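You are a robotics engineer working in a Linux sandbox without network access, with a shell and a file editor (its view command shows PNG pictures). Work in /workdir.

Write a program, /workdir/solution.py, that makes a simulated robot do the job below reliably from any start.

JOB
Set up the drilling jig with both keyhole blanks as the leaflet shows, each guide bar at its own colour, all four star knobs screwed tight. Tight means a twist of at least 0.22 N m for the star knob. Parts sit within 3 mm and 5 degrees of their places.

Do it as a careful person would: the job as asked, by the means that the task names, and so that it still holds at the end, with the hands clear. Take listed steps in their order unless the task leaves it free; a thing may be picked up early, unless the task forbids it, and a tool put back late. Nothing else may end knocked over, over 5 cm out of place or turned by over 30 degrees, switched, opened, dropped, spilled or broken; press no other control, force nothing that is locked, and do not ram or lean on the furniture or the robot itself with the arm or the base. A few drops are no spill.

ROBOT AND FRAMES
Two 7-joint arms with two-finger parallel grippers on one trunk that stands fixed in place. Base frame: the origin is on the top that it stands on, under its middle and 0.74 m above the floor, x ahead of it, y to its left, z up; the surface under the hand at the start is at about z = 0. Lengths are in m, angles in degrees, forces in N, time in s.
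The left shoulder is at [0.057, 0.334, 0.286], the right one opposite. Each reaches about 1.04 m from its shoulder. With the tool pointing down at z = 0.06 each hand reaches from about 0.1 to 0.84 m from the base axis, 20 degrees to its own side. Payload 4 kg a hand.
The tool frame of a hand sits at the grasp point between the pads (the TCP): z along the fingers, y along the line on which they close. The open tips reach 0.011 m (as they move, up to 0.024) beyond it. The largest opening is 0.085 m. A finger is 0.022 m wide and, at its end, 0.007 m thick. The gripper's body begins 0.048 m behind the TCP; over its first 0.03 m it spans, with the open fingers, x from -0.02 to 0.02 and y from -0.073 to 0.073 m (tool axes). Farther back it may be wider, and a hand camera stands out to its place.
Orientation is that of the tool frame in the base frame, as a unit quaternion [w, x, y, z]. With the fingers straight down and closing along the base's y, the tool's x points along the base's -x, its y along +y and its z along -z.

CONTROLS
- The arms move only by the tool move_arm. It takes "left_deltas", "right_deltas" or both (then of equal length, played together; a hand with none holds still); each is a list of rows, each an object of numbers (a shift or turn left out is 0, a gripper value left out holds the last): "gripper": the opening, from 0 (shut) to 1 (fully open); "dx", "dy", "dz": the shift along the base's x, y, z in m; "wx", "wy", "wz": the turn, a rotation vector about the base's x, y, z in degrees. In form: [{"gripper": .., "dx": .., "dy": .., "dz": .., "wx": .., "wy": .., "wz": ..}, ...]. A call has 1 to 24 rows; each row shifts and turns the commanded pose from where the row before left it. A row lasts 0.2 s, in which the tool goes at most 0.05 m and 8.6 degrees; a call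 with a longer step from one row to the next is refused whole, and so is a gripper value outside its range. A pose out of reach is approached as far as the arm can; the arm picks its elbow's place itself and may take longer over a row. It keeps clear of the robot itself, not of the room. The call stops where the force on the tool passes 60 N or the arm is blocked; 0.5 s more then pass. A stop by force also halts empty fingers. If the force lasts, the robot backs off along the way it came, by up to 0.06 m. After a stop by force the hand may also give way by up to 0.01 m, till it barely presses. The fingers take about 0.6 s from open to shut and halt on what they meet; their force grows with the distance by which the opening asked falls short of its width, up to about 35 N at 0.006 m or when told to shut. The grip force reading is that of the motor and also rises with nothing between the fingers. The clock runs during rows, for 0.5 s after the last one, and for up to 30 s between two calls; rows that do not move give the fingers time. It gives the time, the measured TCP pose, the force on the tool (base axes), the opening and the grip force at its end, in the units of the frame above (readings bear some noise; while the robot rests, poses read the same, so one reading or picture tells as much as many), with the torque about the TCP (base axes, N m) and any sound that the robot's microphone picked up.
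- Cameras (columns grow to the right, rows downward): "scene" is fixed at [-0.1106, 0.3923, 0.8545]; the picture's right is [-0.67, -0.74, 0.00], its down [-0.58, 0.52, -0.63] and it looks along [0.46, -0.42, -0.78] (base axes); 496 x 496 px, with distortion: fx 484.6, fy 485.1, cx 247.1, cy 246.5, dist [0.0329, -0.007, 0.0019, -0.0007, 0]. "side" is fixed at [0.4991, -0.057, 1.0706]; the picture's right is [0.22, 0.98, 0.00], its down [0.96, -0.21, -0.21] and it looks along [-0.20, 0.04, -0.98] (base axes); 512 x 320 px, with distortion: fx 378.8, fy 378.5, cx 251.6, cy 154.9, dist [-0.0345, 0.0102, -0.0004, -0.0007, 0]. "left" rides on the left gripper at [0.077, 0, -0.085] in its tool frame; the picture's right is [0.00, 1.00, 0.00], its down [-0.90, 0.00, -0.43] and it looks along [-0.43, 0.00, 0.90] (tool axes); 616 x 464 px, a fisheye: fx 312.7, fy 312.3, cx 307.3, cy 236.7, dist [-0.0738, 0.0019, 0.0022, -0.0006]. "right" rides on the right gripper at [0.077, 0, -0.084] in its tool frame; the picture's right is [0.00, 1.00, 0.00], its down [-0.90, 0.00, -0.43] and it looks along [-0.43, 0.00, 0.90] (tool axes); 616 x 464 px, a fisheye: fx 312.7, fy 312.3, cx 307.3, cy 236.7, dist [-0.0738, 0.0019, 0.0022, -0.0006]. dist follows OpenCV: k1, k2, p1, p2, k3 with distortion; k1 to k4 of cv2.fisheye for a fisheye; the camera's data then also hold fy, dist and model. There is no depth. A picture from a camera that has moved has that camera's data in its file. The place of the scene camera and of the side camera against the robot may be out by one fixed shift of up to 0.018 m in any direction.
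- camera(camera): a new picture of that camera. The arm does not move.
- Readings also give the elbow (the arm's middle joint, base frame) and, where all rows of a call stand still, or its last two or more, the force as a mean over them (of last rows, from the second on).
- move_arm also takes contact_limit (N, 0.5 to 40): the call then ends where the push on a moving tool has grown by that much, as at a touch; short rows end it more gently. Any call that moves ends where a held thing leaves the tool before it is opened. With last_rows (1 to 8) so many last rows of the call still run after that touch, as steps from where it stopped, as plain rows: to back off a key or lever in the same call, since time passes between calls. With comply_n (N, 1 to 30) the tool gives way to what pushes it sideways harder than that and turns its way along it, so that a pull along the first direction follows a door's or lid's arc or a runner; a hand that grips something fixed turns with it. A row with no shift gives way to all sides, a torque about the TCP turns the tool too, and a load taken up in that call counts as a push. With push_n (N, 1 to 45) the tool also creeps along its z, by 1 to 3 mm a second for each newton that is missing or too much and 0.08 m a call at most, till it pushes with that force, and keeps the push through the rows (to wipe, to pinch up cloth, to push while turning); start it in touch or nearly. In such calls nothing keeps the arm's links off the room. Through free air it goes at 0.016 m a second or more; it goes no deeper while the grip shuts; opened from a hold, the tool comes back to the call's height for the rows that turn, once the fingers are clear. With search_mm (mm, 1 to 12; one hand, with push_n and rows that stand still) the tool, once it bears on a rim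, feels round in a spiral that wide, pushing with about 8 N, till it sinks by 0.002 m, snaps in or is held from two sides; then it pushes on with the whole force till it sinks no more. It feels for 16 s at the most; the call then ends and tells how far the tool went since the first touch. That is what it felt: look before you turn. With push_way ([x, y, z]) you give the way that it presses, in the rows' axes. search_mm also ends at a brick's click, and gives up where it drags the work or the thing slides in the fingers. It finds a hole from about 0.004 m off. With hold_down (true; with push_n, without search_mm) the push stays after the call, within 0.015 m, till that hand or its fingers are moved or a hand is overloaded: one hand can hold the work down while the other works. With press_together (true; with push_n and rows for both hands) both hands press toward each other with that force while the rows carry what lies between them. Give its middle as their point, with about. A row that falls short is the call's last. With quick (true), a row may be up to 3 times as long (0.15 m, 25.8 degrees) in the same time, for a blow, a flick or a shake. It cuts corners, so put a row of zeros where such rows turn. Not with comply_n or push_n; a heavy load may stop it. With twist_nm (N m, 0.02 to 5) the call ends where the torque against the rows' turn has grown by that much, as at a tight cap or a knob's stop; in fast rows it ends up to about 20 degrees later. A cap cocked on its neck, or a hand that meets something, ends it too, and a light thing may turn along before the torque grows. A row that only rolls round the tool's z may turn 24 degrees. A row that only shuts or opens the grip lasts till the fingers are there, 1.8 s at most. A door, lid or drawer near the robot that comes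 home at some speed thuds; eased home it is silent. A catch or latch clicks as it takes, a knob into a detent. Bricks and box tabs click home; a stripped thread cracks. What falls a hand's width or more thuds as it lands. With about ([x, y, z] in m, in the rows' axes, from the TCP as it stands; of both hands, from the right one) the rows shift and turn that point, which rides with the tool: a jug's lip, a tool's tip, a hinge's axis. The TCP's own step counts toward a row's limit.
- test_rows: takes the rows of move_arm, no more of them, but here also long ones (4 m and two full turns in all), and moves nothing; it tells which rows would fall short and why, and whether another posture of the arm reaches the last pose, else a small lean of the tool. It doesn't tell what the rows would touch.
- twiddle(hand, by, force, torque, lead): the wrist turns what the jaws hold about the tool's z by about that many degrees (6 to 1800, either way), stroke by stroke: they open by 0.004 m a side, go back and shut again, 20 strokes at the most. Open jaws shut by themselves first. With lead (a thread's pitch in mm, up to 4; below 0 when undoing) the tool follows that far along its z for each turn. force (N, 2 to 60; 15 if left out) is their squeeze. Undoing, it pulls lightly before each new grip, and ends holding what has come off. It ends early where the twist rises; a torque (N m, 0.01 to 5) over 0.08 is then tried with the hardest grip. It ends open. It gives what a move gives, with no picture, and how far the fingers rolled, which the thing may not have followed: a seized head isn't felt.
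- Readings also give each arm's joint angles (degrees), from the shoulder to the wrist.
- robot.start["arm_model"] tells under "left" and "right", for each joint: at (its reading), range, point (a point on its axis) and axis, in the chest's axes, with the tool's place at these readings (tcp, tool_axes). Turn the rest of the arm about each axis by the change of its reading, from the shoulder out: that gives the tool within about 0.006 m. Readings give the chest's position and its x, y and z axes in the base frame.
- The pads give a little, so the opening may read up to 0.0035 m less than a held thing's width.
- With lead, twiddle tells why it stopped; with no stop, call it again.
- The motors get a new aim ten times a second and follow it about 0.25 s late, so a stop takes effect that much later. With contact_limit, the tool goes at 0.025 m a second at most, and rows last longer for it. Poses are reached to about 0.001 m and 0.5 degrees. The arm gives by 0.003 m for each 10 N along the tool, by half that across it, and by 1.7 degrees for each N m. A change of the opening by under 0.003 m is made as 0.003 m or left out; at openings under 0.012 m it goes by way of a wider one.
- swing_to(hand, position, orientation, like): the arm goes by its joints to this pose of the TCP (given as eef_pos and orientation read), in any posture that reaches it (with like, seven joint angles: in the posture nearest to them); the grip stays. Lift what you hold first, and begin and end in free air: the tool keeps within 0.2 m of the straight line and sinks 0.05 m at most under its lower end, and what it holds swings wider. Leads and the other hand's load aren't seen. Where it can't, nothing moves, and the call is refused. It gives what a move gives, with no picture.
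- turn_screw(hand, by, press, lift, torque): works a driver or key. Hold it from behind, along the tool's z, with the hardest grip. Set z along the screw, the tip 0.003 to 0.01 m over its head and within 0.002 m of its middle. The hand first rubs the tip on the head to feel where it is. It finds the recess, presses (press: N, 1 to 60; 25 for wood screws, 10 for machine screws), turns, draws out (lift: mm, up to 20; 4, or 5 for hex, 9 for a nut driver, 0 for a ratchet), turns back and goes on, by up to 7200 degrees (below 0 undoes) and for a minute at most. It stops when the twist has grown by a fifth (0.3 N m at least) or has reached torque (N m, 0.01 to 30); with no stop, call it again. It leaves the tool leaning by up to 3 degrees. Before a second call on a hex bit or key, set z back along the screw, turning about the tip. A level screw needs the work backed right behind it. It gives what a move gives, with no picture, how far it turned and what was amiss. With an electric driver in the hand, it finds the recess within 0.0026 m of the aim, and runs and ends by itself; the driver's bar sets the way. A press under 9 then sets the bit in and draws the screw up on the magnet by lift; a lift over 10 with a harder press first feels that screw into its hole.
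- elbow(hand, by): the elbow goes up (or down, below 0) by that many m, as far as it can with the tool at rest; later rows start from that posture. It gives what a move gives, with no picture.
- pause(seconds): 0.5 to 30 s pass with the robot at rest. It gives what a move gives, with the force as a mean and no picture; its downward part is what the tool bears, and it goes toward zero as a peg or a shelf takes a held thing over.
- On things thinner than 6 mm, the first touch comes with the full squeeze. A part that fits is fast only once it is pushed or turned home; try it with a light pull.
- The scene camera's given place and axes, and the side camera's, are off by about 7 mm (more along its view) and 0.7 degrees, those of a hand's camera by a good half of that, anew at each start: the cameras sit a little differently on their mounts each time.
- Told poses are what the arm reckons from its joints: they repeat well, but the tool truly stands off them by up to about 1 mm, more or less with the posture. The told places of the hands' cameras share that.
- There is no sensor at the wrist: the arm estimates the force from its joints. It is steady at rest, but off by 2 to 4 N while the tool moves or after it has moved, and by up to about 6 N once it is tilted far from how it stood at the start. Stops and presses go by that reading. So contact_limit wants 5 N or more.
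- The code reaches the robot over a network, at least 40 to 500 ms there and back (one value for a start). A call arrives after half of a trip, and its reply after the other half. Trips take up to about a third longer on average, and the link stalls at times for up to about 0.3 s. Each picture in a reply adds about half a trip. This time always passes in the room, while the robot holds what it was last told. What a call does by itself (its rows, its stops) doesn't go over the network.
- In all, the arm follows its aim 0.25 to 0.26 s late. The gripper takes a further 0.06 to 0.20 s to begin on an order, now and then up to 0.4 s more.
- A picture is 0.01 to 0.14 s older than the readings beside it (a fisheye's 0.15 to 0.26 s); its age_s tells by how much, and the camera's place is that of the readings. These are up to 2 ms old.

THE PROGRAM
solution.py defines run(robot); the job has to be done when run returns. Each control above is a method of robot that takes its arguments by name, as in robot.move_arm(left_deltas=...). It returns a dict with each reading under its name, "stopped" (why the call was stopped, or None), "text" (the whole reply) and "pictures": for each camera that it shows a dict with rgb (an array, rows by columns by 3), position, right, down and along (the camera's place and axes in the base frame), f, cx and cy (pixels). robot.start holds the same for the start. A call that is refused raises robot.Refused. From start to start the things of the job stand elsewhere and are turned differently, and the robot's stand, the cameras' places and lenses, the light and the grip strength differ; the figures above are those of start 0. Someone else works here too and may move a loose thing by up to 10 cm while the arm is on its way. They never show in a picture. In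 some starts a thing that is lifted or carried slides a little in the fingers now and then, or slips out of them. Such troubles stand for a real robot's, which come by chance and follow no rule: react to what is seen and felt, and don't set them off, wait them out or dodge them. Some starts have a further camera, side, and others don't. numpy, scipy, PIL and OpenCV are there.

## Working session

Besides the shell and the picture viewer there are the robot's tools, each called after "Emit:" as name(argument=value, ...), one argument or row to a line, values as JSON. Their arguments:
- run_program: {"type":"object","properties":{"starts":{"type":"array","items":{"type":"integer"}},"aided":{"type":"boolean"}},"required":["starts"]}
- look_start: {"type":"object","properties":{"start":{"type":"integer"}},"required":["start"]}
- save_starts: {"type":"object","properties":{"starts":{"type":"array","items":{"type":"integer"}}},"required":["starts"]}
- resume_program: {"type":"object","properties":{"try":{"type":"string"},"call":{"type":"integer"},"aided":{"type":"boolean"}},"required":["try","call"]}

Start 0 reads:
clock: 0.0
left_eef_pos: [0.4617, 0.2865, 0.2831]
left_orientation: [0.0, 0.0, 1.0, 0.0]
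left_wrist_force: [0.0, 0.0, 0.0]
left_ft_torque: [0.0, 0.0, 0.0]
left_opening: 0.0853
left_grip_force: 0.1
left_joint angles: [-39.6, 30.1, -70.9, 92.5, 28.9, 78.3, 145.0]
left_elbow: [0.212, 0.468, 0.653]
right_eef_pos: [0.3692, -0.0724, 0.3263]
right_orientation: [-0.001, -0.001, 1.0, -0.002]
right_wrist_force: [0.0, 0.0, 0.0]
right_ft_torque: [0.0, 0.0, 0.0]
right_opening: 0.0853
right_grip_force: 0.1
right_joint angles: [31.4, 13.5, -10.7, 87.7, 2.6, 79.2, 137.8]
right_elbow: [0.1461, -0.284, 0.695]
chest position: [0.0001, -0.0, 0.2859]
chest axes: [[1.0, 0.0, 0.0], [0.0, 1.0, 0.0], [0.0, 0.0, 1.0]]
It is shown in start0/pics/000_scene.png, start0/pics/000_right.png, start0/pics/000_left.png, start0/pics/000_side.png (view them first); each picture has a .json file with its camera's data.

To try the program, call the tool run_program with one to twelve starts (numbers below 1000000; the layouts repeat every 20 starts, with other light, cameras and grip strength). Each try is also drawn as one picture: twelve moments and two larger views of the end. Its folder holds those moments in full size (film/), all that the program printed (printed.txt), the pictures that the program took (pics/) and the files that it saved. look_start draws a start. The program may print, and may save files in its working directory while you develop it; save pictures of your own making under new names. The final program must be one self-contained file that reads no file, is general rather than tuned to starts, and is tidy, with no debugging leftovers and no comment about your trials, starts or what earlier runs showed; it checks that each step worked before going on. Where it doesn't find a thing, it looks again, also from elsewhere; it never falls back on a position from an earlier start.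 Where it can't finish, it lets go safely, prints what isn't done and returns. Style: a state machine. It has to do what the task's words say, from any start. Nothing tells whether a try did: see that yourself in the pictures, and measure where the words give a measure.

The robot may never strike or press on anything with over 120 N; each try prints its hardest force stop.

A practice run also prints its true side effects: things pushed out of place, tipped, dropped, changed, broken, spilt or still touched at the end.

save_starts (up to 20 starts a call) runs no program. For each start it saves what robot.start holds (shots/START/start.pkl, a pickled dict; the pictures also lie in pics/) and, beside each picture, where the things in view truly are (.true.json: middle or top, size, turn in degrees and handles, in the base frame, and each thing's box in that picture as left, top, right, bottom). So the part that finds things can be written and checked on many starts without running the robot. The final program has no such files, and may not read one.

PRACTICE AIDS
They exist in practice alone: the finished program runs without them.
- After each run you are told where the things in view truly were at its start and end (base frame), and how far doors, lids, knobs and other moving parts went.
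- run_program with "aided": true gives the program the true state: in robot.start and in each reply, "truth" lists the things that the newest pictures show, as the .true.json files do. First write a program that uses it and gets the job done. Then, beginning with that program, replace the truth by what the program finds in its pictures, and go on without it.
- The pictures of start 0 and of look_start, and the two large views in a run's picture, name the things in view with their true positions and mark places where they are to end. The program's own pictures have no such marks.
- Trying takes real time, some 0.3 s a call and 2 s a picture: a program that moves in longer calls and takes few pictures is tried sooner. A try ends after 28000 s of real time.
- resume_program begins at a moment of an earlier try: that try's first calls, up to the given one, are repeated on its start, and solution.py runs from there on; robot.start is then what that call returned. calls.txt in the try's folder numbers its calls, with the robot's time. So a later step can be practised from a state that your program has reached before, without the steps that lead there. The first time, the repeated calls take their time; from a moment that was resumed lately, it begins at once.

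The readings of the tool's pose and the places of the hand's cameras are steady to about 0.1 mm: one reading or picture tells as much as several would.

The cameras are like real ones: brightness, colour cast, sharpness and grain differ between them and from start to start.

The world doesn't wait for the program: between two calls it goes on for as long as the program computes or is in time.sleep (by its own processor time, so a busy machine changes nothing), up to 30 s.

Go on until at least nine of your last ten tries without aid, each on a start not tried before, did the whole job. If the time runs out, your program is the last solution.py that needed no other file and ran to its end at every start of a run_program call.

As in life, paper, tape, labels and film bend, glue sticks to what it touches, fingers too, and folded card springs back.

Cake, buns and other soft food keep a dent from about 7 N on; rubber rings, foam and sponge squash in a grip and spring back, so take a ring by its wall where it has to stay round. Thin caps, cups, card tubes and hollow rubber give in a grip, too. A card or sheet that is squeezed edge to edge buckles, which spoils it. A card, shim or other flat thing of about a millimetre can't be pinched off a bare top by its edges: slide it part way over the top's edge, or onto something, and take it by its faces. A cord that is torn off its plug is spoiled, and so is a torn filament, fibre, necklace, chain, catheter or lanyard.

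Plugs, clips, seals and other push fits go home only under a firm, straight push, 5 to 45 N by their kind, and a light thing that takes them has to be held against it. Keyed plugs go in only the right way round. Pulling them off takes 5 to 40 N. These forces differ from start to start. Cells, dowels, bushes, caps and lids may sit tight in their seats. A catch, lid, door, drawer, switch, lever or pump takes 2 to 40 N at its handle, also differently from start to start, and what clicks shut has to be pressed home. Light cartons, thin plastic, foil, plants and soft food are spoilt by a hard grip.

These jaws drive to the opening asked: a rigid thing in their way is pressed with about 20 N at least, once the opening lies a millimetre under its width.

```bash
cd /workdir; ls -laR . | head -50; cat start0/pics/*.json; nproc; free -g
```

```text
.:
total 16
drwxr-xr-x  4 agent agent 4096 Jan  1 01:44 .
drwxr-xr-x 22 root  root  4096 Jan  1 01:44 ..
drwxr-xr-x  2 agent agent 4096 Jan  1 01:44 pics
drwxr-xr-x  3 agent agent 4096 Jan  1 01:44 start0

./pics:
total 8
drwxr-xr-x 2 agent agent 4096 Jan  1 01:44 .
drwxr-xr-x 4 agent agent 4096 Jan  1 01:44 ..

./start0:
total 12
drwxr-xr-x 3 agent agent 4096 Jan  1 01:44 .
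drwxr-xr-x 4 agent agent 4096 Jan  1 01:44 ..
drwxr-xr-x 2 agent agent 4096 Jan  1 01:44 pics

./start0/pics:
total 1464
drwxr-xr-x 2 agent agent   4096 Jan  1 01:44 .
drwxr-xr-x 3 agent agent   4096 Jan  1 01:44 ..
-rw-r--r-- 1 agent agent    272 Jan  1  1970 000_left.json
-rw-r--r-- 1 agent agent 424502 Jan  1  1970 000_left.png
-rw-r--r-- 1 agent agent    274 Jan  1  1970 000_right.json
-rw-r--r-- 1 agent agent 409145 Jan  1  1970 000_right.png
-rw-r--r-- 1 agent agent    278 Jan  1  1970 000_scene.json
-rw-r--r-- 1 agent agent 365034 Jan  1  1970 000_scene.png
-rw-r--r-- 1 agent agent    277 Jan  1  1970 000_side.json
-rw-r--r-- 1 agent agent 269571 Jan  1  1970 000_side.png
{"position": [0.3854, 0.2872, 0.3676], "right": [-0.0013, 1.0, 0.0021], "down": [0.9027, 0.0002, 0.4303], "along": [0.4303, 0.0024, -0.9027], "f": 312.7, "cx": 307.3, "cy": 236.7, "fy": 312.3, "dist": [-0.0738, 0.0019, 0.0022, -0.0006], "model": "fisheye", "age_s": 0.214}{"position": [0.2922, -0.0724, 0.4117], "right": [-0.0029, 1.0, -0.0009], "down": [0.9036, 0.0031, 0.4284], "along": [0.4284, 0.0004, -0.9036], "f": 312.7, "cx": 307.3, "cy": 236.7, "fy": 312.3, "dist": [-0.0738, 0.0019, 0.0022, -0.0006], "model": "fisheye", "age_s": 0.206}{"position": [-0.1106, 0.3923, 0.8545], "right": [-0.6729, -0.7398, 0.0], "down": [-0.5756, 0.5235, -0.6282], "along": [0.4647, -0.4227, -0.7781], "f": 484.6, "cx": 247.1, "cy": 246.5, "fy": 485.1, "dist": [0.0329, -0.007, 0.0019, -0.0007, 0], "model": "radial", "age_s": 0.066}{"position": [0.4991, -0.057, 1.0706], "right": [0.2155, 0.9765, 0.0], "down": [0.9552, -0.2108, -0.2075], "along": [-0.2027, 0.0447, -0.9782], "f": 378.8, "cx": 251.6, "cy": 154.9, "fy": 378.5, "dist": [-0.0345, 0.0102, -0.0004, -0.0007, 0], "model": "radial", "age_s": 0.096}2
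               total        used        free      shared  buff/cache   available
Mem:               3           0           3           0           0           3
Swap:              0           0           0
```

View /workdir/start0/pics/000_scene.png

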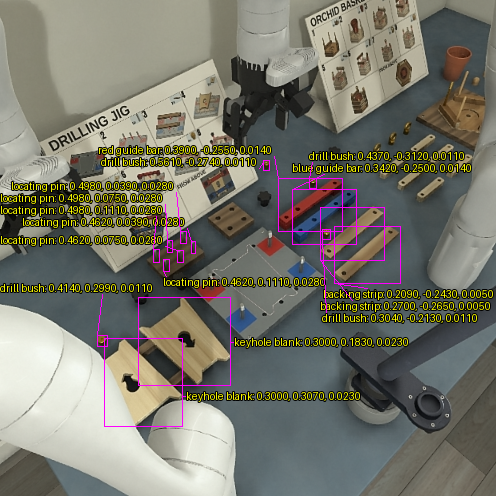

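View /workdir/start0/pics/000_right.png

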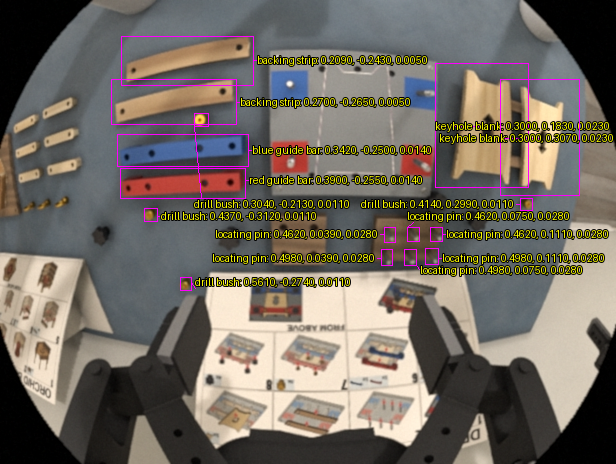

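View /workdir/start0/pics/000_left.png

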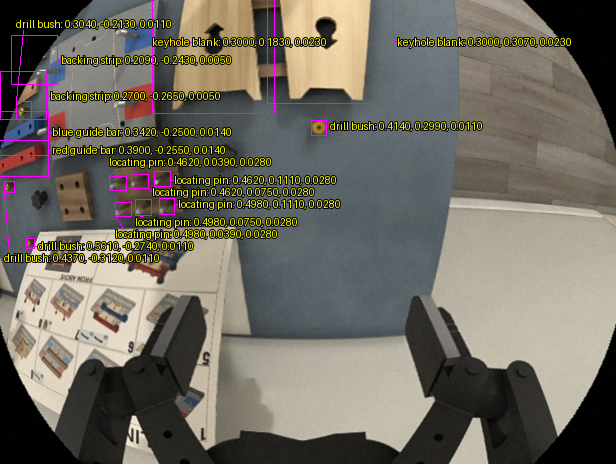

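View /workdir/start0/pics/000_side.png

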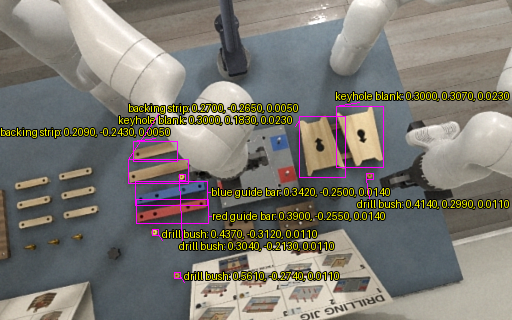

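Emit:
save_starts(
  starts=[0,1,2,3,4,5,6,7,8,9,10,11,12,13,14,15,16,17,18,19],
)

```text
shots/0: start.pkl, pics/000_scene.true.json, pics/000_right.true.json, pics/000_left.true.json, pics/000_side.true.json
shots/1: start.pkl, pics/000_scene.true.json, pics/000_right.true.json, pics/000_left.true.json, pics/000_side.true.json
shots/2: start.pkl, pics/000_scene.true.json, pics/000_right.true.json, pics/000_left.true.json, pics/000_side.true.json
shots/3: start.pkl, pics/000_scene.true.json, pics/000_right.true.json, pics/000_left.true.json, pics/000_side.true.json
shots/4: start.pkl, pics/000_scene.true.json, pics/000_right.true.json, pics/000_left.true.json, pics/000_side.true.json
shots/5: start.pkl, pics/000_scene.true.json, pics/000_right.true.json, pics/000_left.true.json, pics/000_side.true.json
shots/6: start.pkl, pics/000_scene.true.json, pics/000_right.true.json, pics/000_left.true.json, pics/000_side.true.json
shots/7: start.pkl, pics/000_scene.true.json, pics/000_right.true.json, pics/000_left.true.json, pics/000_side.true.json
shots/8: start.pkl, pics/000_scene.true.json, pics/000_right.true.json, pics/000_left.true.json, pics/000_side.true.json
shots/9: start.pkl, pics/000_scene.true.json, pics/000_right.true.json, pics/000_left.true.json, pics/000_side.true.json
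shots/10: start.pkl, pics/000_scene.true.json, pics/000_right.true.json, pics/000_left.true.json, pics/000_side.true.json
shots/11: start.pkl, pics/000_scene.true.json, pics/000_right.true.json, pics/000_left.true.json, pics/000_side.true.json
shots/12: start.pkl, pics/000_scene.true.json, pics/000_right.true.json, pics/000_left.true.json, pics/000_side.true.json
shots/13: start.pkl, pics/000_scene.true.json, pics/000_right.true.json, pics/000_left.true.json, pics/000_side.true.json
shots/14: start.pkl, pics/000_scene.true.json, pics/000_right.true.json, pics/000_left.true.json, pics/000_side.true.json
shots/15: start.pkl, pics/000_scene.true.json, pics/000_right.true.json, pics/000_left.true.json, pics/000_side.true.json
shots/16: start.pkl, pics/000_scene.true.json, pics/000_right.true.json, pics/000_left.true.json, pics/000_side.true.json
shots/17: start.pkl, pics/000_scene.true.json, pics/000_right.true.json, pics/000_left.true.json, pics/000_side.true.json
shots/18: start.pkl, pics/000_scene.true.json, pics/000_right.true.json, pics/000_left.true.json, pics/000_side.true.json
shots/19: start.pkl, pics/000_scene.true.json, pics/000_right.true.json, pics/000_left.true.json, pics/000_side.true.json
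```

```bash
cd /workdir; ls shots shots/0 shots/0/pics; python3 -c "
import sys,cv2,scipy,numpy;print(sys.version,cv2.__version__,scipy.__version__,numpy.__version__)"; pip list 2>/dev/null | head -40; which gcc g++
```

```text
shots:
0
1
10
11
12
13
14
15
16
17
18
19
2
3
4
5
6
7
8
9

shots/0:
pics
start.pkl

shots/0/pics:
000_left.json
000_left.png
000_left.true.json
000_right.json
000_right.png
000_right.true.json
000_scene.json
000_scene.png
000_scene.true.json
000_side.json
000_side.png
000_side.true.json
3.13.15 (main, Aug  5 2026, 12:25:43) [GCC 15.3.0] 4.12.0 1.16.1 2.3.5which: no gcc in (/usr/local/sbin:/usr/local/bin:/usr/sbin:/usr/bin:/sbin:/bin)
which: no g++ in (/usr/local/sbin:/usr/local/bin:/usr/sbin:/usr/bin:/sbin:/bin)
```

```bash
cd /workdir; python3 -c "
import json,pickle
for c in ['scene','right','left','side']:
    d=json.load(open(f'shots/0/pics/000_{c}.true.json'))
    print(c,type(d),len(d))
    if c=='right':
        for t in d: print(t)
s=pickle.load(open('shots/0/start.pkl','rb'))
for k,v in s.items():
    if k=='pictures': print({c:list(p.keys()) for c,p in v.items()})
    else: print(k,':',str(v)[:2500])
"; python3 -c "
import importlib
for m in ['torch','sklearn','numba','skimage','matplotlib','mujoco','jax']:
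    try: importlib.import_module(m); print(m,'ok')
    except Exception as e: print(m,'no')"
```

```text
scene <class 'dict'> 2
right <class 'dict'> 2
time_s
things
left <class 'dict'> 2
side <class 'dict'> 2
stopped : None
text : clock: 0.0
left_eef_pos: [0.4617, 0.2865, 0.2831]
left_orientation: [0.0, 0.0, 1.0, 0.0]
left_wrist_force: [0.0, 0.0, 0.0]
left_ft_torque: [0.0, 0.0, 0.0]
left_opening: 0.0853
left_grip_force: 0.1
left_joint angles: [-39.6, 30.1, -70.9, 92.5, 28.9, 78.3, 145.0]
left_elbow: [0.212, 0.468, 0.653]
right_eef_pos: [0.3692, -0.0724, 0.3263]
right_orientation: [-0.001, -0.001, 1.0, -0.002]
right_wrist_force: [0.0, 0.0, 0.0]
right_ft_torque: [0.0, 0.0, 0.0]
right_opening: 0.0853
right_grip_force: 0.1
right_joint angles: [31.4, 13.5, -10.7, 87.7, 2.6, 79.2, 137.8]
right_elbow: [0.1461, -0.284, 0.695]
chest position: [0.0001, -0.0, 0.2859]
chest axes: [[1.0, 0.0, 0.0], [0.0, 1.0, 0.0], [0.0, 0.0, 1.0]]
clock : 0.0
left_eef_pos : [0.4617, 0.2865, 0.2831]
left_orientation : [0.0, 0.0, 1.0, 0.0]
left_wrist_force : [0.0, 0.0, 0.0]
left_ft_torque : [0.0, 0.0, 0.0]
left_opening : 0.0853
left_grip_force : 0.1
left_joint angles : [-39.6, 30.1, -70.9, 92.5, 28.9, 78.3, 145.0]
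left_elbow : [0.212, 0.468, 0.653]
right_eef_pos : [0.3692, -0.0724, 0.3263]
right_orientation : [-0.001, -0.001, 1.0, -0.002]
right_wrist_force : [0.0, 0.0, 0.0]
right_ft_torque : [0.0, 0.0, 0.0]
right_opening : 0.0853
right_grip_force : 0.1
right_joint angles : [31.4, 13.5, -10.7, 87.7, 2.6, 79.2, 137.8]
right_elbow : [0.1461, -0.284, 0.695]
chest position : [0.0001, -0.0, 0.2859]
chest axes : [[1.0, 0.0, 0.0], [0.0, 1.0, 0.0], [0.0, 0.0, 1.0]]
{'scene': ['position', 'right', 'down', 'along', 'f', 'cx', 'cy', 'fy', 'dist', 'model', 'age_s', 'rgb'], 'right': ['position', 'right', 'down', 'along', 'f', 'cx', 'cy', 'fy', 'dist', 'model', 'age_s', 'rgb'], 'left': ['position', 'right', 'down', 'along', 'f', 'cx', 'cy', 'fy', 'dist', 'model', 'age_s', 'rgb'], 'side': ['position', 'right', 'down', 'along', 'f', 'cx', 'cy', 'fy', 'dist', 'model', 'age_s', 'rgb']}
arm_model : {'left': {'at': [-39.59, 30.07, -70.94, 92.52, 28.91, 78.35, 144.99], 'range': [[-175.0, 175.0], [-126.0, 126.0], [-175.0, 175.0], [2.0, 145.0], [-175.0, 175.0], [-117.0, 117.0], [-175.0, 175.0]], 'point': [[0.06, 0.33, -0.1283], [0.0566, 0.3341, 0.0], [0.1338, 0.4062, 0.1821], [0.2123, 0.4685, 0.3672], [0.3768, 0.3465, 0.3282], [0.4617, 0.2868, 0.3068], [0.4617, 0.2866, 0.1394]], 'axis': [[0.0, 0.0, -1.0], [-0.6373, 0.7706, 0.0], [0.3862, 0.3194, 0.8654], [0.4222, 0.7729, -0.4736], [0.8023, -0.5618, -0.2016], [0.5736, 0.8191, -0.0001], [0.0002, -0.0003, -1.0]], 'slides': [False, False, False, False, False, False, False], 'tcp': [0.4617, 0.2866, -0.0027], 'tool_axes': [[-1.0, -0.0002, -0.0002], [-0.0002, 1.0, -0.0003], [0.0002, -0.0003, -1.0]]}, 'right': {'at': [31.37, 13.5, -10.7, 87.69, 2.61, 79.22, 137.82], 'range': [[-175.0, 175.0], [-126.0, 126.0], [-175.0, 175.0], [2.0, 145.0], [-175.0, 175.0], [-117.0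, 117.0], [-175.0, 175.0]], 'point': [[0.06, -0.33, -0.1283], [0.0628, -0.3346, 0.0], [0.1081, -0.3145, 0.2046], [0.1458, -0.2841, 0.4094], [0.293, -0.1418, 0.3701], [0.3698, -0.0717, 0.35], [0.3695, -0.0721, 0.1825]], 'axis': [[0.0, 0.0, 1.0], [-0.5206, 0.8538, 0.0], [-0.1994, -0.1215, -0.9724], [-0.6656, 0.745, 0.0433], [-0.7266, -0.6602, 0.19], [-0.6727, 0.7399, -0.0013], [0.0014, 0.0031, 1.0]], 'slides': [False, False, False, False, False, False, False], 'tcp': [0.3693, -0.0725, 0.0405], 'tool_axes': [[-1.0, -0.0016, 0.0014], [-0.0016, 1.0, -0.003], [-0.0014, -0.0031, -1.0]]}}
torch no
sklearn no
numba no
skimage no
matplotlib no
mujoco ok
jax no
```

```bash
cd /workdir; python3 -c "
import cv2,numpy as np
a=cv2.imread('shots/0/pics/000_scene.png');cv2.imwrite('/tmp/a.png',cv2.resize(a,None,fx=2.4,fy=2.4,interpolation=cv2.INTER_CUBIC))
a=cv2.imread('shots/0/pics/000_right.png');cv2.imwrite('/tmp/b.png',cv2.resize(a[::-1,::-1],None,fx=2.2,fy=2.2,interpolation=cv2.INTER_CUBIC))
"
```

```text
(no output)
```

View /tmp/a.png

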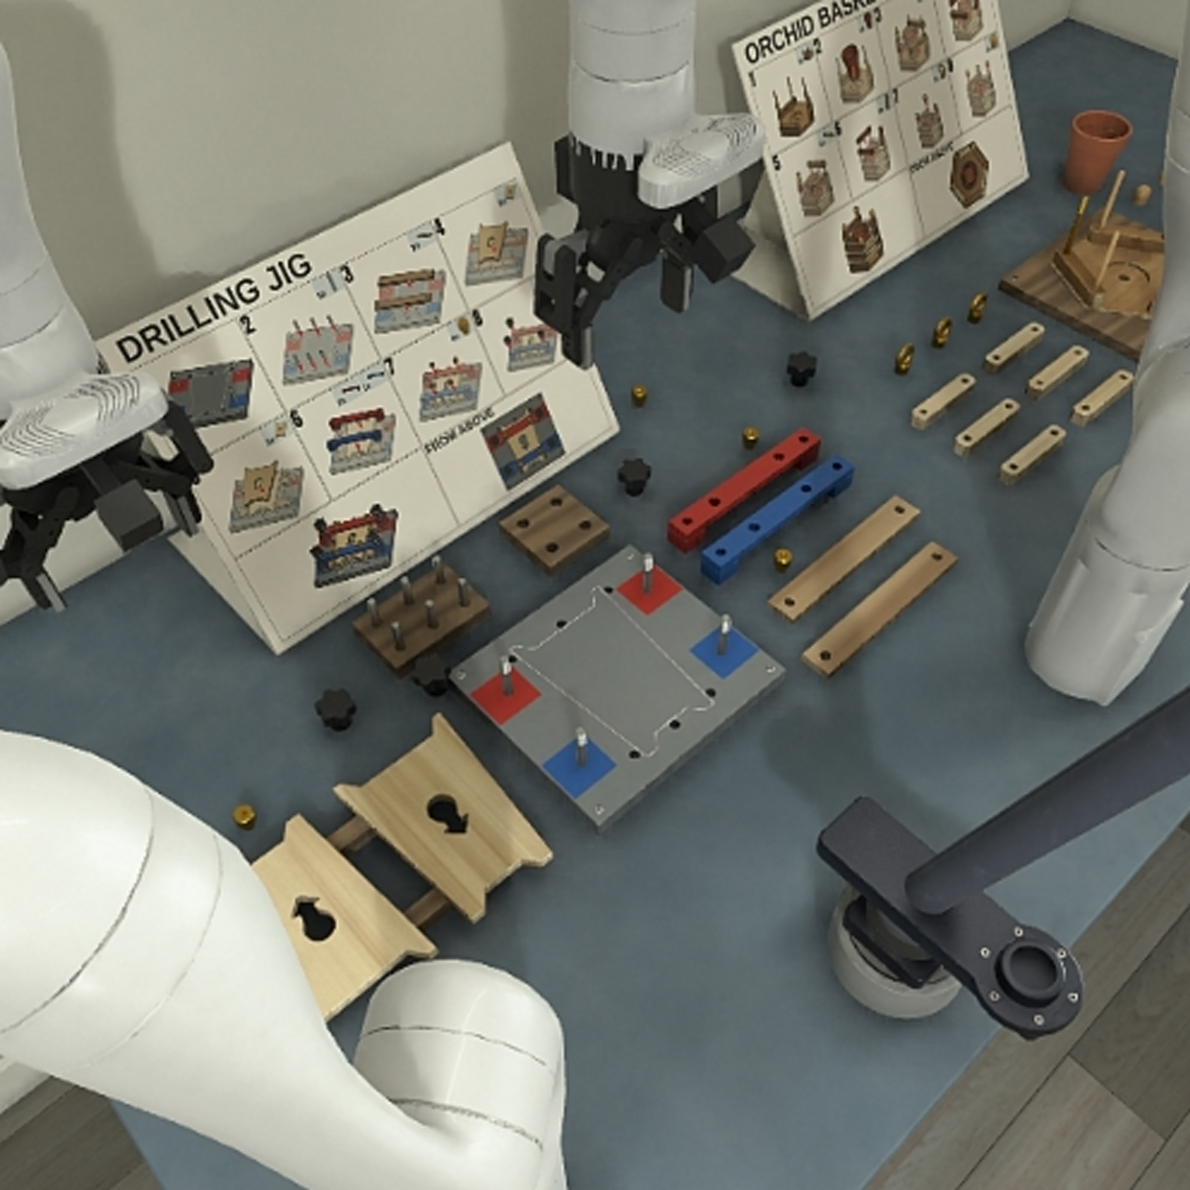

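View /tmp/b.png

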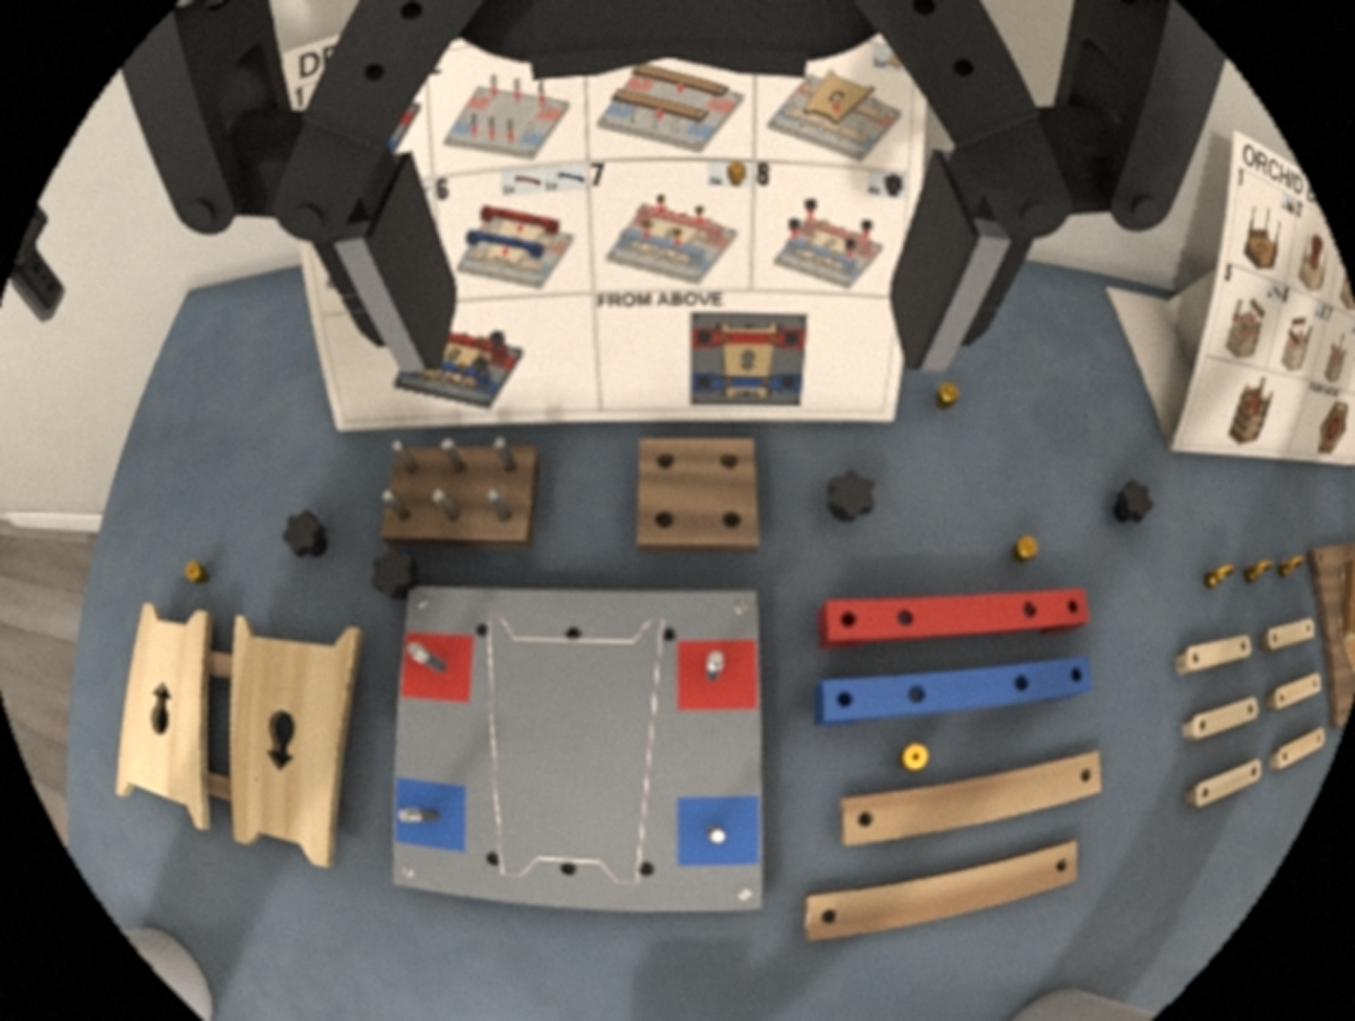

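```bash
cd /workdir; python3 -c "
import json,pickle
seen={}
for c in ['scene','right','left','side']:
    d=json.load(open(f'shots/0/pics/000_{c}.true.json'))
    for t in d['things']:
        k=json.dumps({a:b for a,b in t.items() if a!='box'})
        if k not in seen: seen[k]=1; print(c,k)
s=pickle.load(open('shots/0/start.pkl','rb'))
print(s.keys())
"
```

```text
scene {"name": "locating pin", "centre": [0.462, 0.111, 0.028], "size": [0.008, 0.008, 0.046], "yaw": -90.0, "tilt": 0, "foot_top_z": [0.005, 0.051]}
scene {"name": "locating pin", "centre": [0.462, 0.075, 0.028], "size": [0.008, 0.008, 0.046], "yaw": -90.0, "tilt": 0, "foot_top_z": [0.005, 0.051]}
scene {"name": "locating pin", "centre": [0.462, 0.039, 0.028], "size": [0.008, 0.008, 0.046], "yaw": -90.0, "tilt": 0, "foot_top_z": [0.005, 0.051]}
scene {"name": "locating pin", "centre": [0.498, 0.111, 0.028], "size": [0.008, 0.008, 0.046], "yaw": -90.0, "tilt": 0, "foot_top_z": [0.005, 0.051]}
scene {"name": "locating pin", "centre": [0.498, 0.075, 0.028], "size": [0.008, 0.008, 0.046], "yaw": -90.0, "tilt": 0, "foot_top_z": [0.005, 0.051]}
scene {"name": "locating pin", "centre": [0.498, 0.039, 0.028], "size": [0.008, 0.008, 0.046], "yaw": -90.0, "tilt": 0, "foot_top_z": [0.005, 0.051]}
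scene {"name": "backing strip", "centre": [0.209, -0.243, 0.005], "size": [0.19, 0.03, 0.01], "yaw": 91.0, "tilt": 0, "foot_top_z": [0.0, 0.01]}
scene {"name": "keyhole blank", "centre": [0.3, 0.183, 0.023], "size": [0.106, 0.16, 0.01], "yaw": -90.0, "tilt": 0, "foot_top_z": [0.018, 0.028]}
scene {"name": "blue guide bar", "centre": [0.342, -0.25, 0.014], "size": [0.19, 0.024, 0.029], "yaw": -90.0, "tilt": 0, "foot_top_z": [0.0, 0.029]}
scene {"name": "drill bush", "centre": [0.414, 0.299, 0.011], "size": [0.016, 0.016, 0.021], "yaw": -158.0, "tilt": 0, "foot_top_z": [0.0, 0.021]}
scene {"name": "drill bush", "centre": [0.437, -0.312, 0.011], "size": [0.016, 0.016, 0.021], "yaw": 65.0, "tilt": 0, "foot_top_z": [0.0, 0.021]}
scene {"name": "backing strip", "centre": [0.27, -0.265, 0.005], "size": [0.19, 0.03, 0.01], "yaw": -89.0, "tilt": 0, "foot_top_z": [0.0, 0.01]}
scene {"name": "keyhole blank", "centre": [0.3, 0.307, 0.023], "size": [0.106, 0.16, 0.01], "yaw": 90.0, "tilt": 0, "foot_top_z": [0.018, 0.028]}
scene {"name": "red guide bar", "centre": [0.39, -0.255, 0.014], "size": [0.19, 0.024, 0.029], "yaw": -90.0, "tilt": 0, "foot_top_z": [0.0, 0.029]}
scene {"name": "drill bush", "centre": [0.304, -0.213, 0.011], "size": [0.016, 0.016, 0.021], "yaw": -100.0, "tilt": 0, "foot_top_z": [0.0, 0.021]}
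scene {"name": "drill bush", "centre": [0.561, -0.274, 0.011], "size": [0.016, 0.016, 0.021], "yaw": 125.0, "tilt": 0, "foot_top_z": [0.0, 0.021]}
dict_keys(['stopped', 'text', 'clock', 'left_eef_pos', 'left_orientation', 'left_wrist_force', 'left_ft_torque', 'left_opening', 'left_grip_force', 'left_joint angles', 'left_elbow', 'right_eef_pos', 'right_orientation', 'right_wrist_force', 'right_ft_torque', 'right_opening', 'right_grip_force', 'right_joint angles', 'right_elbow', 'chest position', 'chest axes', 'pictures', 'arm_model'])
```

```bash
cd /workdir; python3 -c "
import cv2,numpy as np
ims=[cv2.resize(cv2.imread(f'shots/{i}/pics/000_scene.png'),(400,400),interpolation=cv2.INTER_AREA) for i in range(20)]
for i,m in enumerate(ims): cv2.putText(m,str(i),(5,25),0,0.9,(0,255,255),2)
cv2.imwrite('/tmp/a.png',np.vstack([np.hstack(ims[r*5:r*5+5]) for r in range(4)]))
"
```

```text
(no output)
```

View /tmp/a.png

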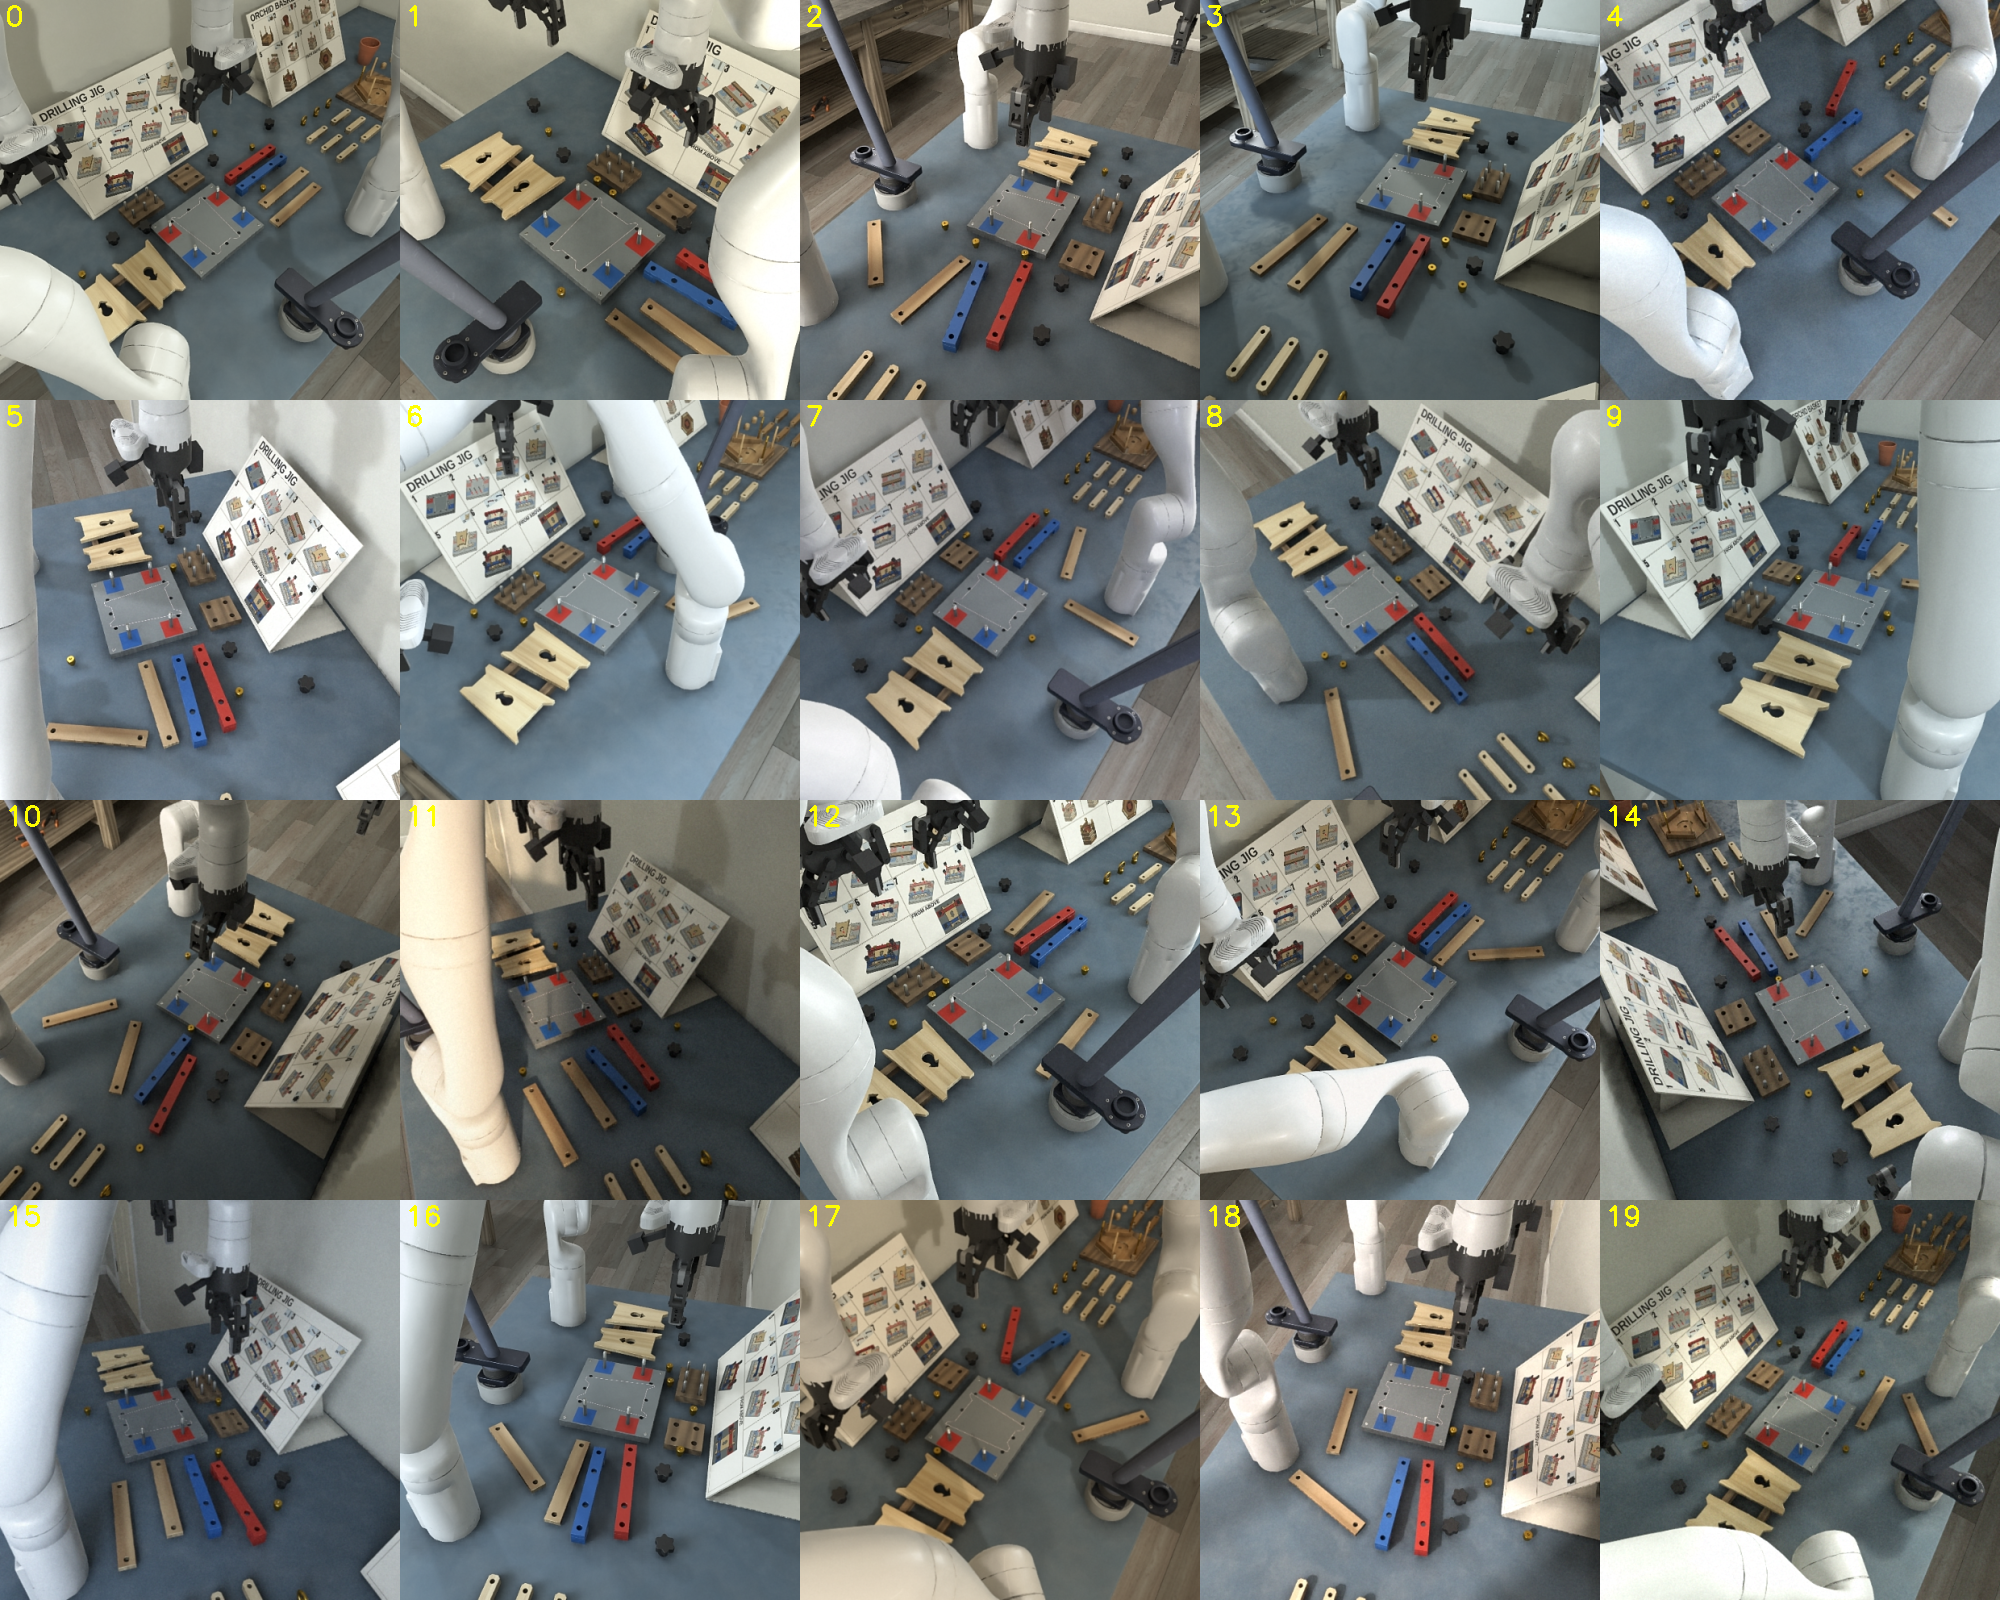

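```bash
cd /workdir; cat > truth.py <<'E'
import json,glob,pickle
def things(i):
    seen={}
    for f in glob.glob(f'shots/{i}/pics/000_*.true.json'):
        for t in json.load(open(f))['things']:
            seen[(t['name'],tuple(t['centre']))]=t
    return sorted(seen.values(),key=lambda t:(t['name'],t['centre']))
if __name__=='__main__':
  for i in range(20):
    T=things(i)
    s=pickle.load(open(f'shots/{i}/start.pkl','rb'))
    o=f"{i} L{s['left_eef_pos']} R{s['right_eef_pos']} ch{s['chest position']}\n   "
    pins=[t for t in T if t['name']=='locating pin']
    o+=f"pins{len(pins)} {pins[0]['centre'][:2]} {pins[0]['yaw']} "
    for t in T:
        if t['name']!='locating pin':
            n=t['name'].split()
            o+=f"{n[0][:3] if 'bar' in n else n[-1][:3]}({t['centre'][0]*1000:.0f},{t['centre'][1]*1000:.0f}"+(f",{t['yaw']:.0f}" if 'bush' not in n else '')+(f" T{t['tilt']}" if t['tilt'] else '')+") "
    print(o)
  print({(t['name'],tuple(t['size']),tuple(t['foot_top_z'])) for i in range(20) for t in things(i)})
E
python3 truth.py
```

```text
0 L[0.4617, 0.2865, 0.2831] R[0.3692, -0.0724, 0.3263] ch[0.0001, -0.0, 0.2859]
   pins6 [0.462, 0.039] -90.0 str(209,-243,91) str(270,-265,-89) blu(342,-250,-90) bus(304,-213) bus(414,299) bus(437,-312) bus(561,-274) bla(300,183,-90) bla(300,307,90) red(390,-255,-90) 
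1 L[0.4252, 0.3391, 0.2715] R[0.3748, -0.0251, 0.2759] ch[-0.0001, -0.0001, 0.2858]
   pins6 [0.412, 0.089] -90.0 str(167,-192,-87) str(226,-225,-87) blu(290,-184,-83) bus(132,-3) bus(374,81) bus(380,131) bus(416,321) bla(250,233,-90) bla(250,357,90) red(346,-213,-89) 
2 L[0.5194, 0.5045, 0.2867] R[0.3748, -0.0347, 0.3258] ch[0.0001, 0.0001, 0.2857]
   pins6 [0.462, 0.139] -90.0 str(75,-170,132) str(242,-192,78) blu(326,-197,-78) bus(171,-40) bus(261,-55) bus(371,-36) bus(435,333) bla(300,283,-90) bla(300,407,90) red(399,-158,-84) 
3 L[0.4588, 0.5018, 0.2745] R[0.3763, -0.0114, 0.3259] ch[0.0001, 0.0, 0.2858]
   pins6 [0.462, 0.139] -90.0 str(149,-174,-101) str(230,-176,-96) blu(337,-148,-92) bus(439,-134) bus(439,111 T90) bus(440,-55) bus(504,-150) bla(300,283,-90) bla(300,407,90) red(397,-163,-92) 
4 L[0.3863, 0.2486, 0.3588] R[0.447, -0.1065, 0.2664] ch[0.0, -0.0001, 0.2858]
   pins6 [0.412, 0.039] -90.0 str(20,-233,177) str(160,-280,-96) blu(282,-233,-91) bus(124,-143) bus(427,166) bus(451,4) bus(459,211) bla(250,183,-90) bla(250,307,90) red(373,-369,-68) 
5 L[0.4865, 0.5233, 0.3141] R[0.3758, 0.0128, 0.3192] ch[-0.0001, -0.0, 0.2859]
   pins6 [0.462, 0.139] -90.0 str(157,-179,-25) str(282,-150,-90) blu(340,-170,-95) bus(138,-4) bus(424,191) bus(440,-192) bus(440,349) bla(300,283,-90) bla(300,407,90) red(396,-161,-91) 
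6 L[0.5363, 0.491, 0.2733] R[0.376, -0.0115, 0.3148] ch[-0.0001, -0.0002, 0.2857]
   pins6 [0.354, 0.054] -135.0 str(-52,198,-164) str(-14,98,-137) blu(52,-94,-137) bus(181,-165) bus(351,18) bus(387,161) bus(496,119) bla(342,271,-135) bla(429,358,45) red(110,-115,-142) 
7 L[0.4303, 0.1625, 0.2685] R[0.4681, -0.2756, 0.3409] ch[-0.0002, -0.0, 0.2861]
   pins6 [0.462, -0.061] -90.0 str(71,-231,-179) str(238,-384,-72) blu(333,-345,-91) bus(177,-89) bus(379,-462) bus(409,54) bus(514,-252 T90) bla(300,83,-90) bla(300,207,90) red(391,-331,-90) 
8 L[0.4025, 0.4805, 0.3127] R[0.3756, 0.0206, 0.3609] ch[-0.0, -0.0001, 0.2858]
   pins6 [0.462, 0.439] -90.0 str(86,162,66) str(272,162,-87) blu(337,135,-93) bus(159,320) bus(179,275) bus(423,372) bus(572,61) bla(300,583,-90) bla(300,707,90) red(386,163,-93) 
9 L[0.4087, 0.2117, 0.3493] R[0.359, -0.1119, 0.3549] ch[-0.0, 0.0, 0.2858]
   pins6 [0.462, 0.039] -90.0 str(112,-199,-167) str(260,-268,-100) blu(335,-337,93) bus(181,14) bus(200,-30) bus(428,-382) bus(432,-68) bla(300,183,-90) bla(300,307,90) red(385,-274,-90) 
10 L[0.4722, 0.4806, 0.3558] R[0.3752, 0.0144, 0.33] ch[0.0, 0.0001, 0.2857]
   pins6 [0.462, 0.139] -90.0 str(66,-148,-128) str(243,-173,-65) blu(342,-150,-90) bus(189,160) bus(333,-28) bus(409,-321) bus(427,194) bla(300,283,-90) bla(300,407,90) red(398,-186,-80) 
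11 L[0.3832, 0.2539, 0.359] R[0.3639, -0.0933, 0.3615] ch[-0.0, -0.0, 0.2859]
   pins6 [0.462, 0.039] -90.0 str(175,-310,-86) str(275,-283,-86) blu(340,-290,-82) bus(167,-178) bus(419,236) bus(425,-34) bus(558,-227) bla(300,183,-90) bla(300,307,90) red(407,-253,-89) 
12 L[0.3405, 0.1582, 0.3682] R[0.445, -0.1144, 0.2695] ch[0.0001, -0.0001, 0.2857]
   pins6 [0.412, -0.011] -90.0 str(97,-96,97) str(415,-331,-80) blu(293,-300,-87) bus(191,-267) bus(375,127) bus(376,23) bus(383,-22) bla(250,133,-90) bla(250,257,90) red(339,-301,-91) 
13 L[0.3985, 0.3695, 0.3237] R[0.3752, -0.0253, 0.3319] ch[-0.0, -0.0, 0.2859]
   pins6 [0.462, 0.139] -90.0 str(170,-174,-138) str(287,-135,-91) blu(335,-142,-92) bus(171,134) bus(431,134) bus(456,81) bus(488,329) bla(300,283,-90) bla(300,407,90) red(382,-150,-90) 
14 L[0.4628, 0.5732, 0.2715] R[0.3752, 0.0245, 0.3128] ch[0.0001, 0.0, 0.2857]
   pins6 [0.462, 0.139] -90.0 str(141,-192,34) str(269,-172,-93) blu(342,-150,-90) bus(137,56) bus(276,229 T90) bus(342,-29) bus(424,268) bla(300,283,-90) bla(300,407,90) red(399,-157,-83) 
15 L[0.4549, 0.297, 0.3662] R[0.4414, -0.1287, 0.2714] ch[0.0, -0.0001, 0.2857]
   pins6 [0.462, 0.039] -90.0 str(179,-268,82) str(272,-239,-97) blu(337,-268,-96) bus(165,86) bus(416,-177) bus(465,-349) bus(493,-2) bla(300,183,-90) bla(300,307,90) red(394,-308,91) 
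16 L[0.4079, 0.3587, 0.271] R[0.3758, 0.0138, 0.2864] ch[-0.0001, -0.0001, 0.2856]
   pins6 [0.412, 0.089] -90.0 str(112,-175,140) str(232,-200,-90) blu(281,-223,-86) bus(368,173) bus(378,119) bus(428,-82) bus(441,40) bla(250,233,-90) bla(250,357,90) red(343,-198,-83) 
17 L[0.3865, 0.2493, 0.2986] R[0.3637, -0.0944, 0.3577] ch[0.0001, -0.0001, 0.2858]
   pins6 [0.462, 0.039] -90.0 str(67,-167,52) str(220,-250,-90) blu(315,-279,-107) bus(178,-156) bus(368,110) bus(465,-16) bus(497,-273) bla(300,183,-90) bla(300,307,90) red(418,-290,-68) 
18 L[0.4477, 0.1056, 0.2865] R[0.4107, -0.2064, 0.352] ch[-0.0002, 0.0001, 0.2857]
   pins6 [0.462, -0.061] -90.0 str(166,-204,97) str(207,-408,157) blu(342,-374,-88) bus(424,-172) bus(455,-260) bus(518,-281) bus(606,-371) bla(300,83,-90) bla(300,207,90) red(404,-365,-81) 
19 L[0.448, 0.3072, 0.2876] R[0.3629, -0.0987, 0.3663] ch[-0.0, -0.0, 0.2857]
   pins6 [0.462, 0.039] -90.0 str(62,-168,-47) str(184,-169,-88) blu(339,-281,-89) bus(182,3) bus(258,-233) bus(474,174) bus(515,-205) bla(300,183,-90) bla(300,307,90) red(390,-284,-86) 
{('blue guide bar', (0.19, 0.024, 0.029), (0.0, 0.029)), ('drill bush', (0.016, 0.016, 0.021), (-0.004, 0.019)), ('locating pin', (0.008, 0.008, 0.046), (0.005, 0.051)), ('backing strip', (0.19, 0.03, 0.01), (0.0, 0.01)), ('red guide bar', (0.19, 0.024, 0.029), (0.0, 0.029)), ('keyhole blank', (0.106, 0.16, 0.01), (0.018, 0.028)), ('drill bush', (0.016, 0.016, 0.021), (-0.002, 0.018)), ('drill bush', (0.016, 0.016, 0.021), (0.0, 0.021))}
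```

Emit:
look_start(
  start=5,
)

```text
clock: 0.0
left_eef_pos: [0.4865, 0.5233, 0.3141]
left_orientation: [0.002, -0.002, 1.0, 0.0]
left_wrist_force: [0.0, 0.0, 0.0]
left_ft_torque: [0.0, 0.0, 0.0]
left_opening: 0.0853
left_grip_force: 0.1
left_joint angles: [2.8, 25.1, 43.3, 78.8, -17.1, 82.6, -140.3]
left_elbow: [0.242, 0.3281, 0.6649]
right_eef_pos: [0.3758, 0.0128, 0.3192]
right_orientation: [0.0, 0.0, 1.0, 0.0]
right_wrist_force: [0.0, 0.0, 0.0]
right_ft_torque: [0.0, 0.0, 0.0]
right_opening: 0.0853
right_grip_force: 0.1
right_joint angles: [50.3, 21.6, 4.7, 77.2, -1.8, 81.2, 134.4]
right_elbow: [0.164, -0.214, 0.6771]
chest position: [-0.0001, -0.0, 0.2859]
chest axes: [[1.0, 0.0, 0.0], [0.0, 1.0, 0.0], [0.0, 0.0, 1.0]]
pictures: runs/002_start5/pics/000_scene.png, runs/002_start5/pics/000_right.png, runs/002_start5/pics/000_left.png, runs/002_start5/pics/000_side.png
```

```bash
cd /workdir; python3 -c "
import cv2,numpy as np
a=cv2.imread('runs/002_start5/pics/000_right.png');print(a.shape)
b=cv2.imread('runs/002_start5/pics/000_scene.png')
cv2.imwrite('/tmp/a.png',cv2.resize(a,None,fx=1.6,fy=1.6,interpolation=cv2.INTER_CUBIC))
"; ls runs runs/*
```

```text
(464, 616, 3)
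runs:
002_start5

runs/002_start5:
pics
```

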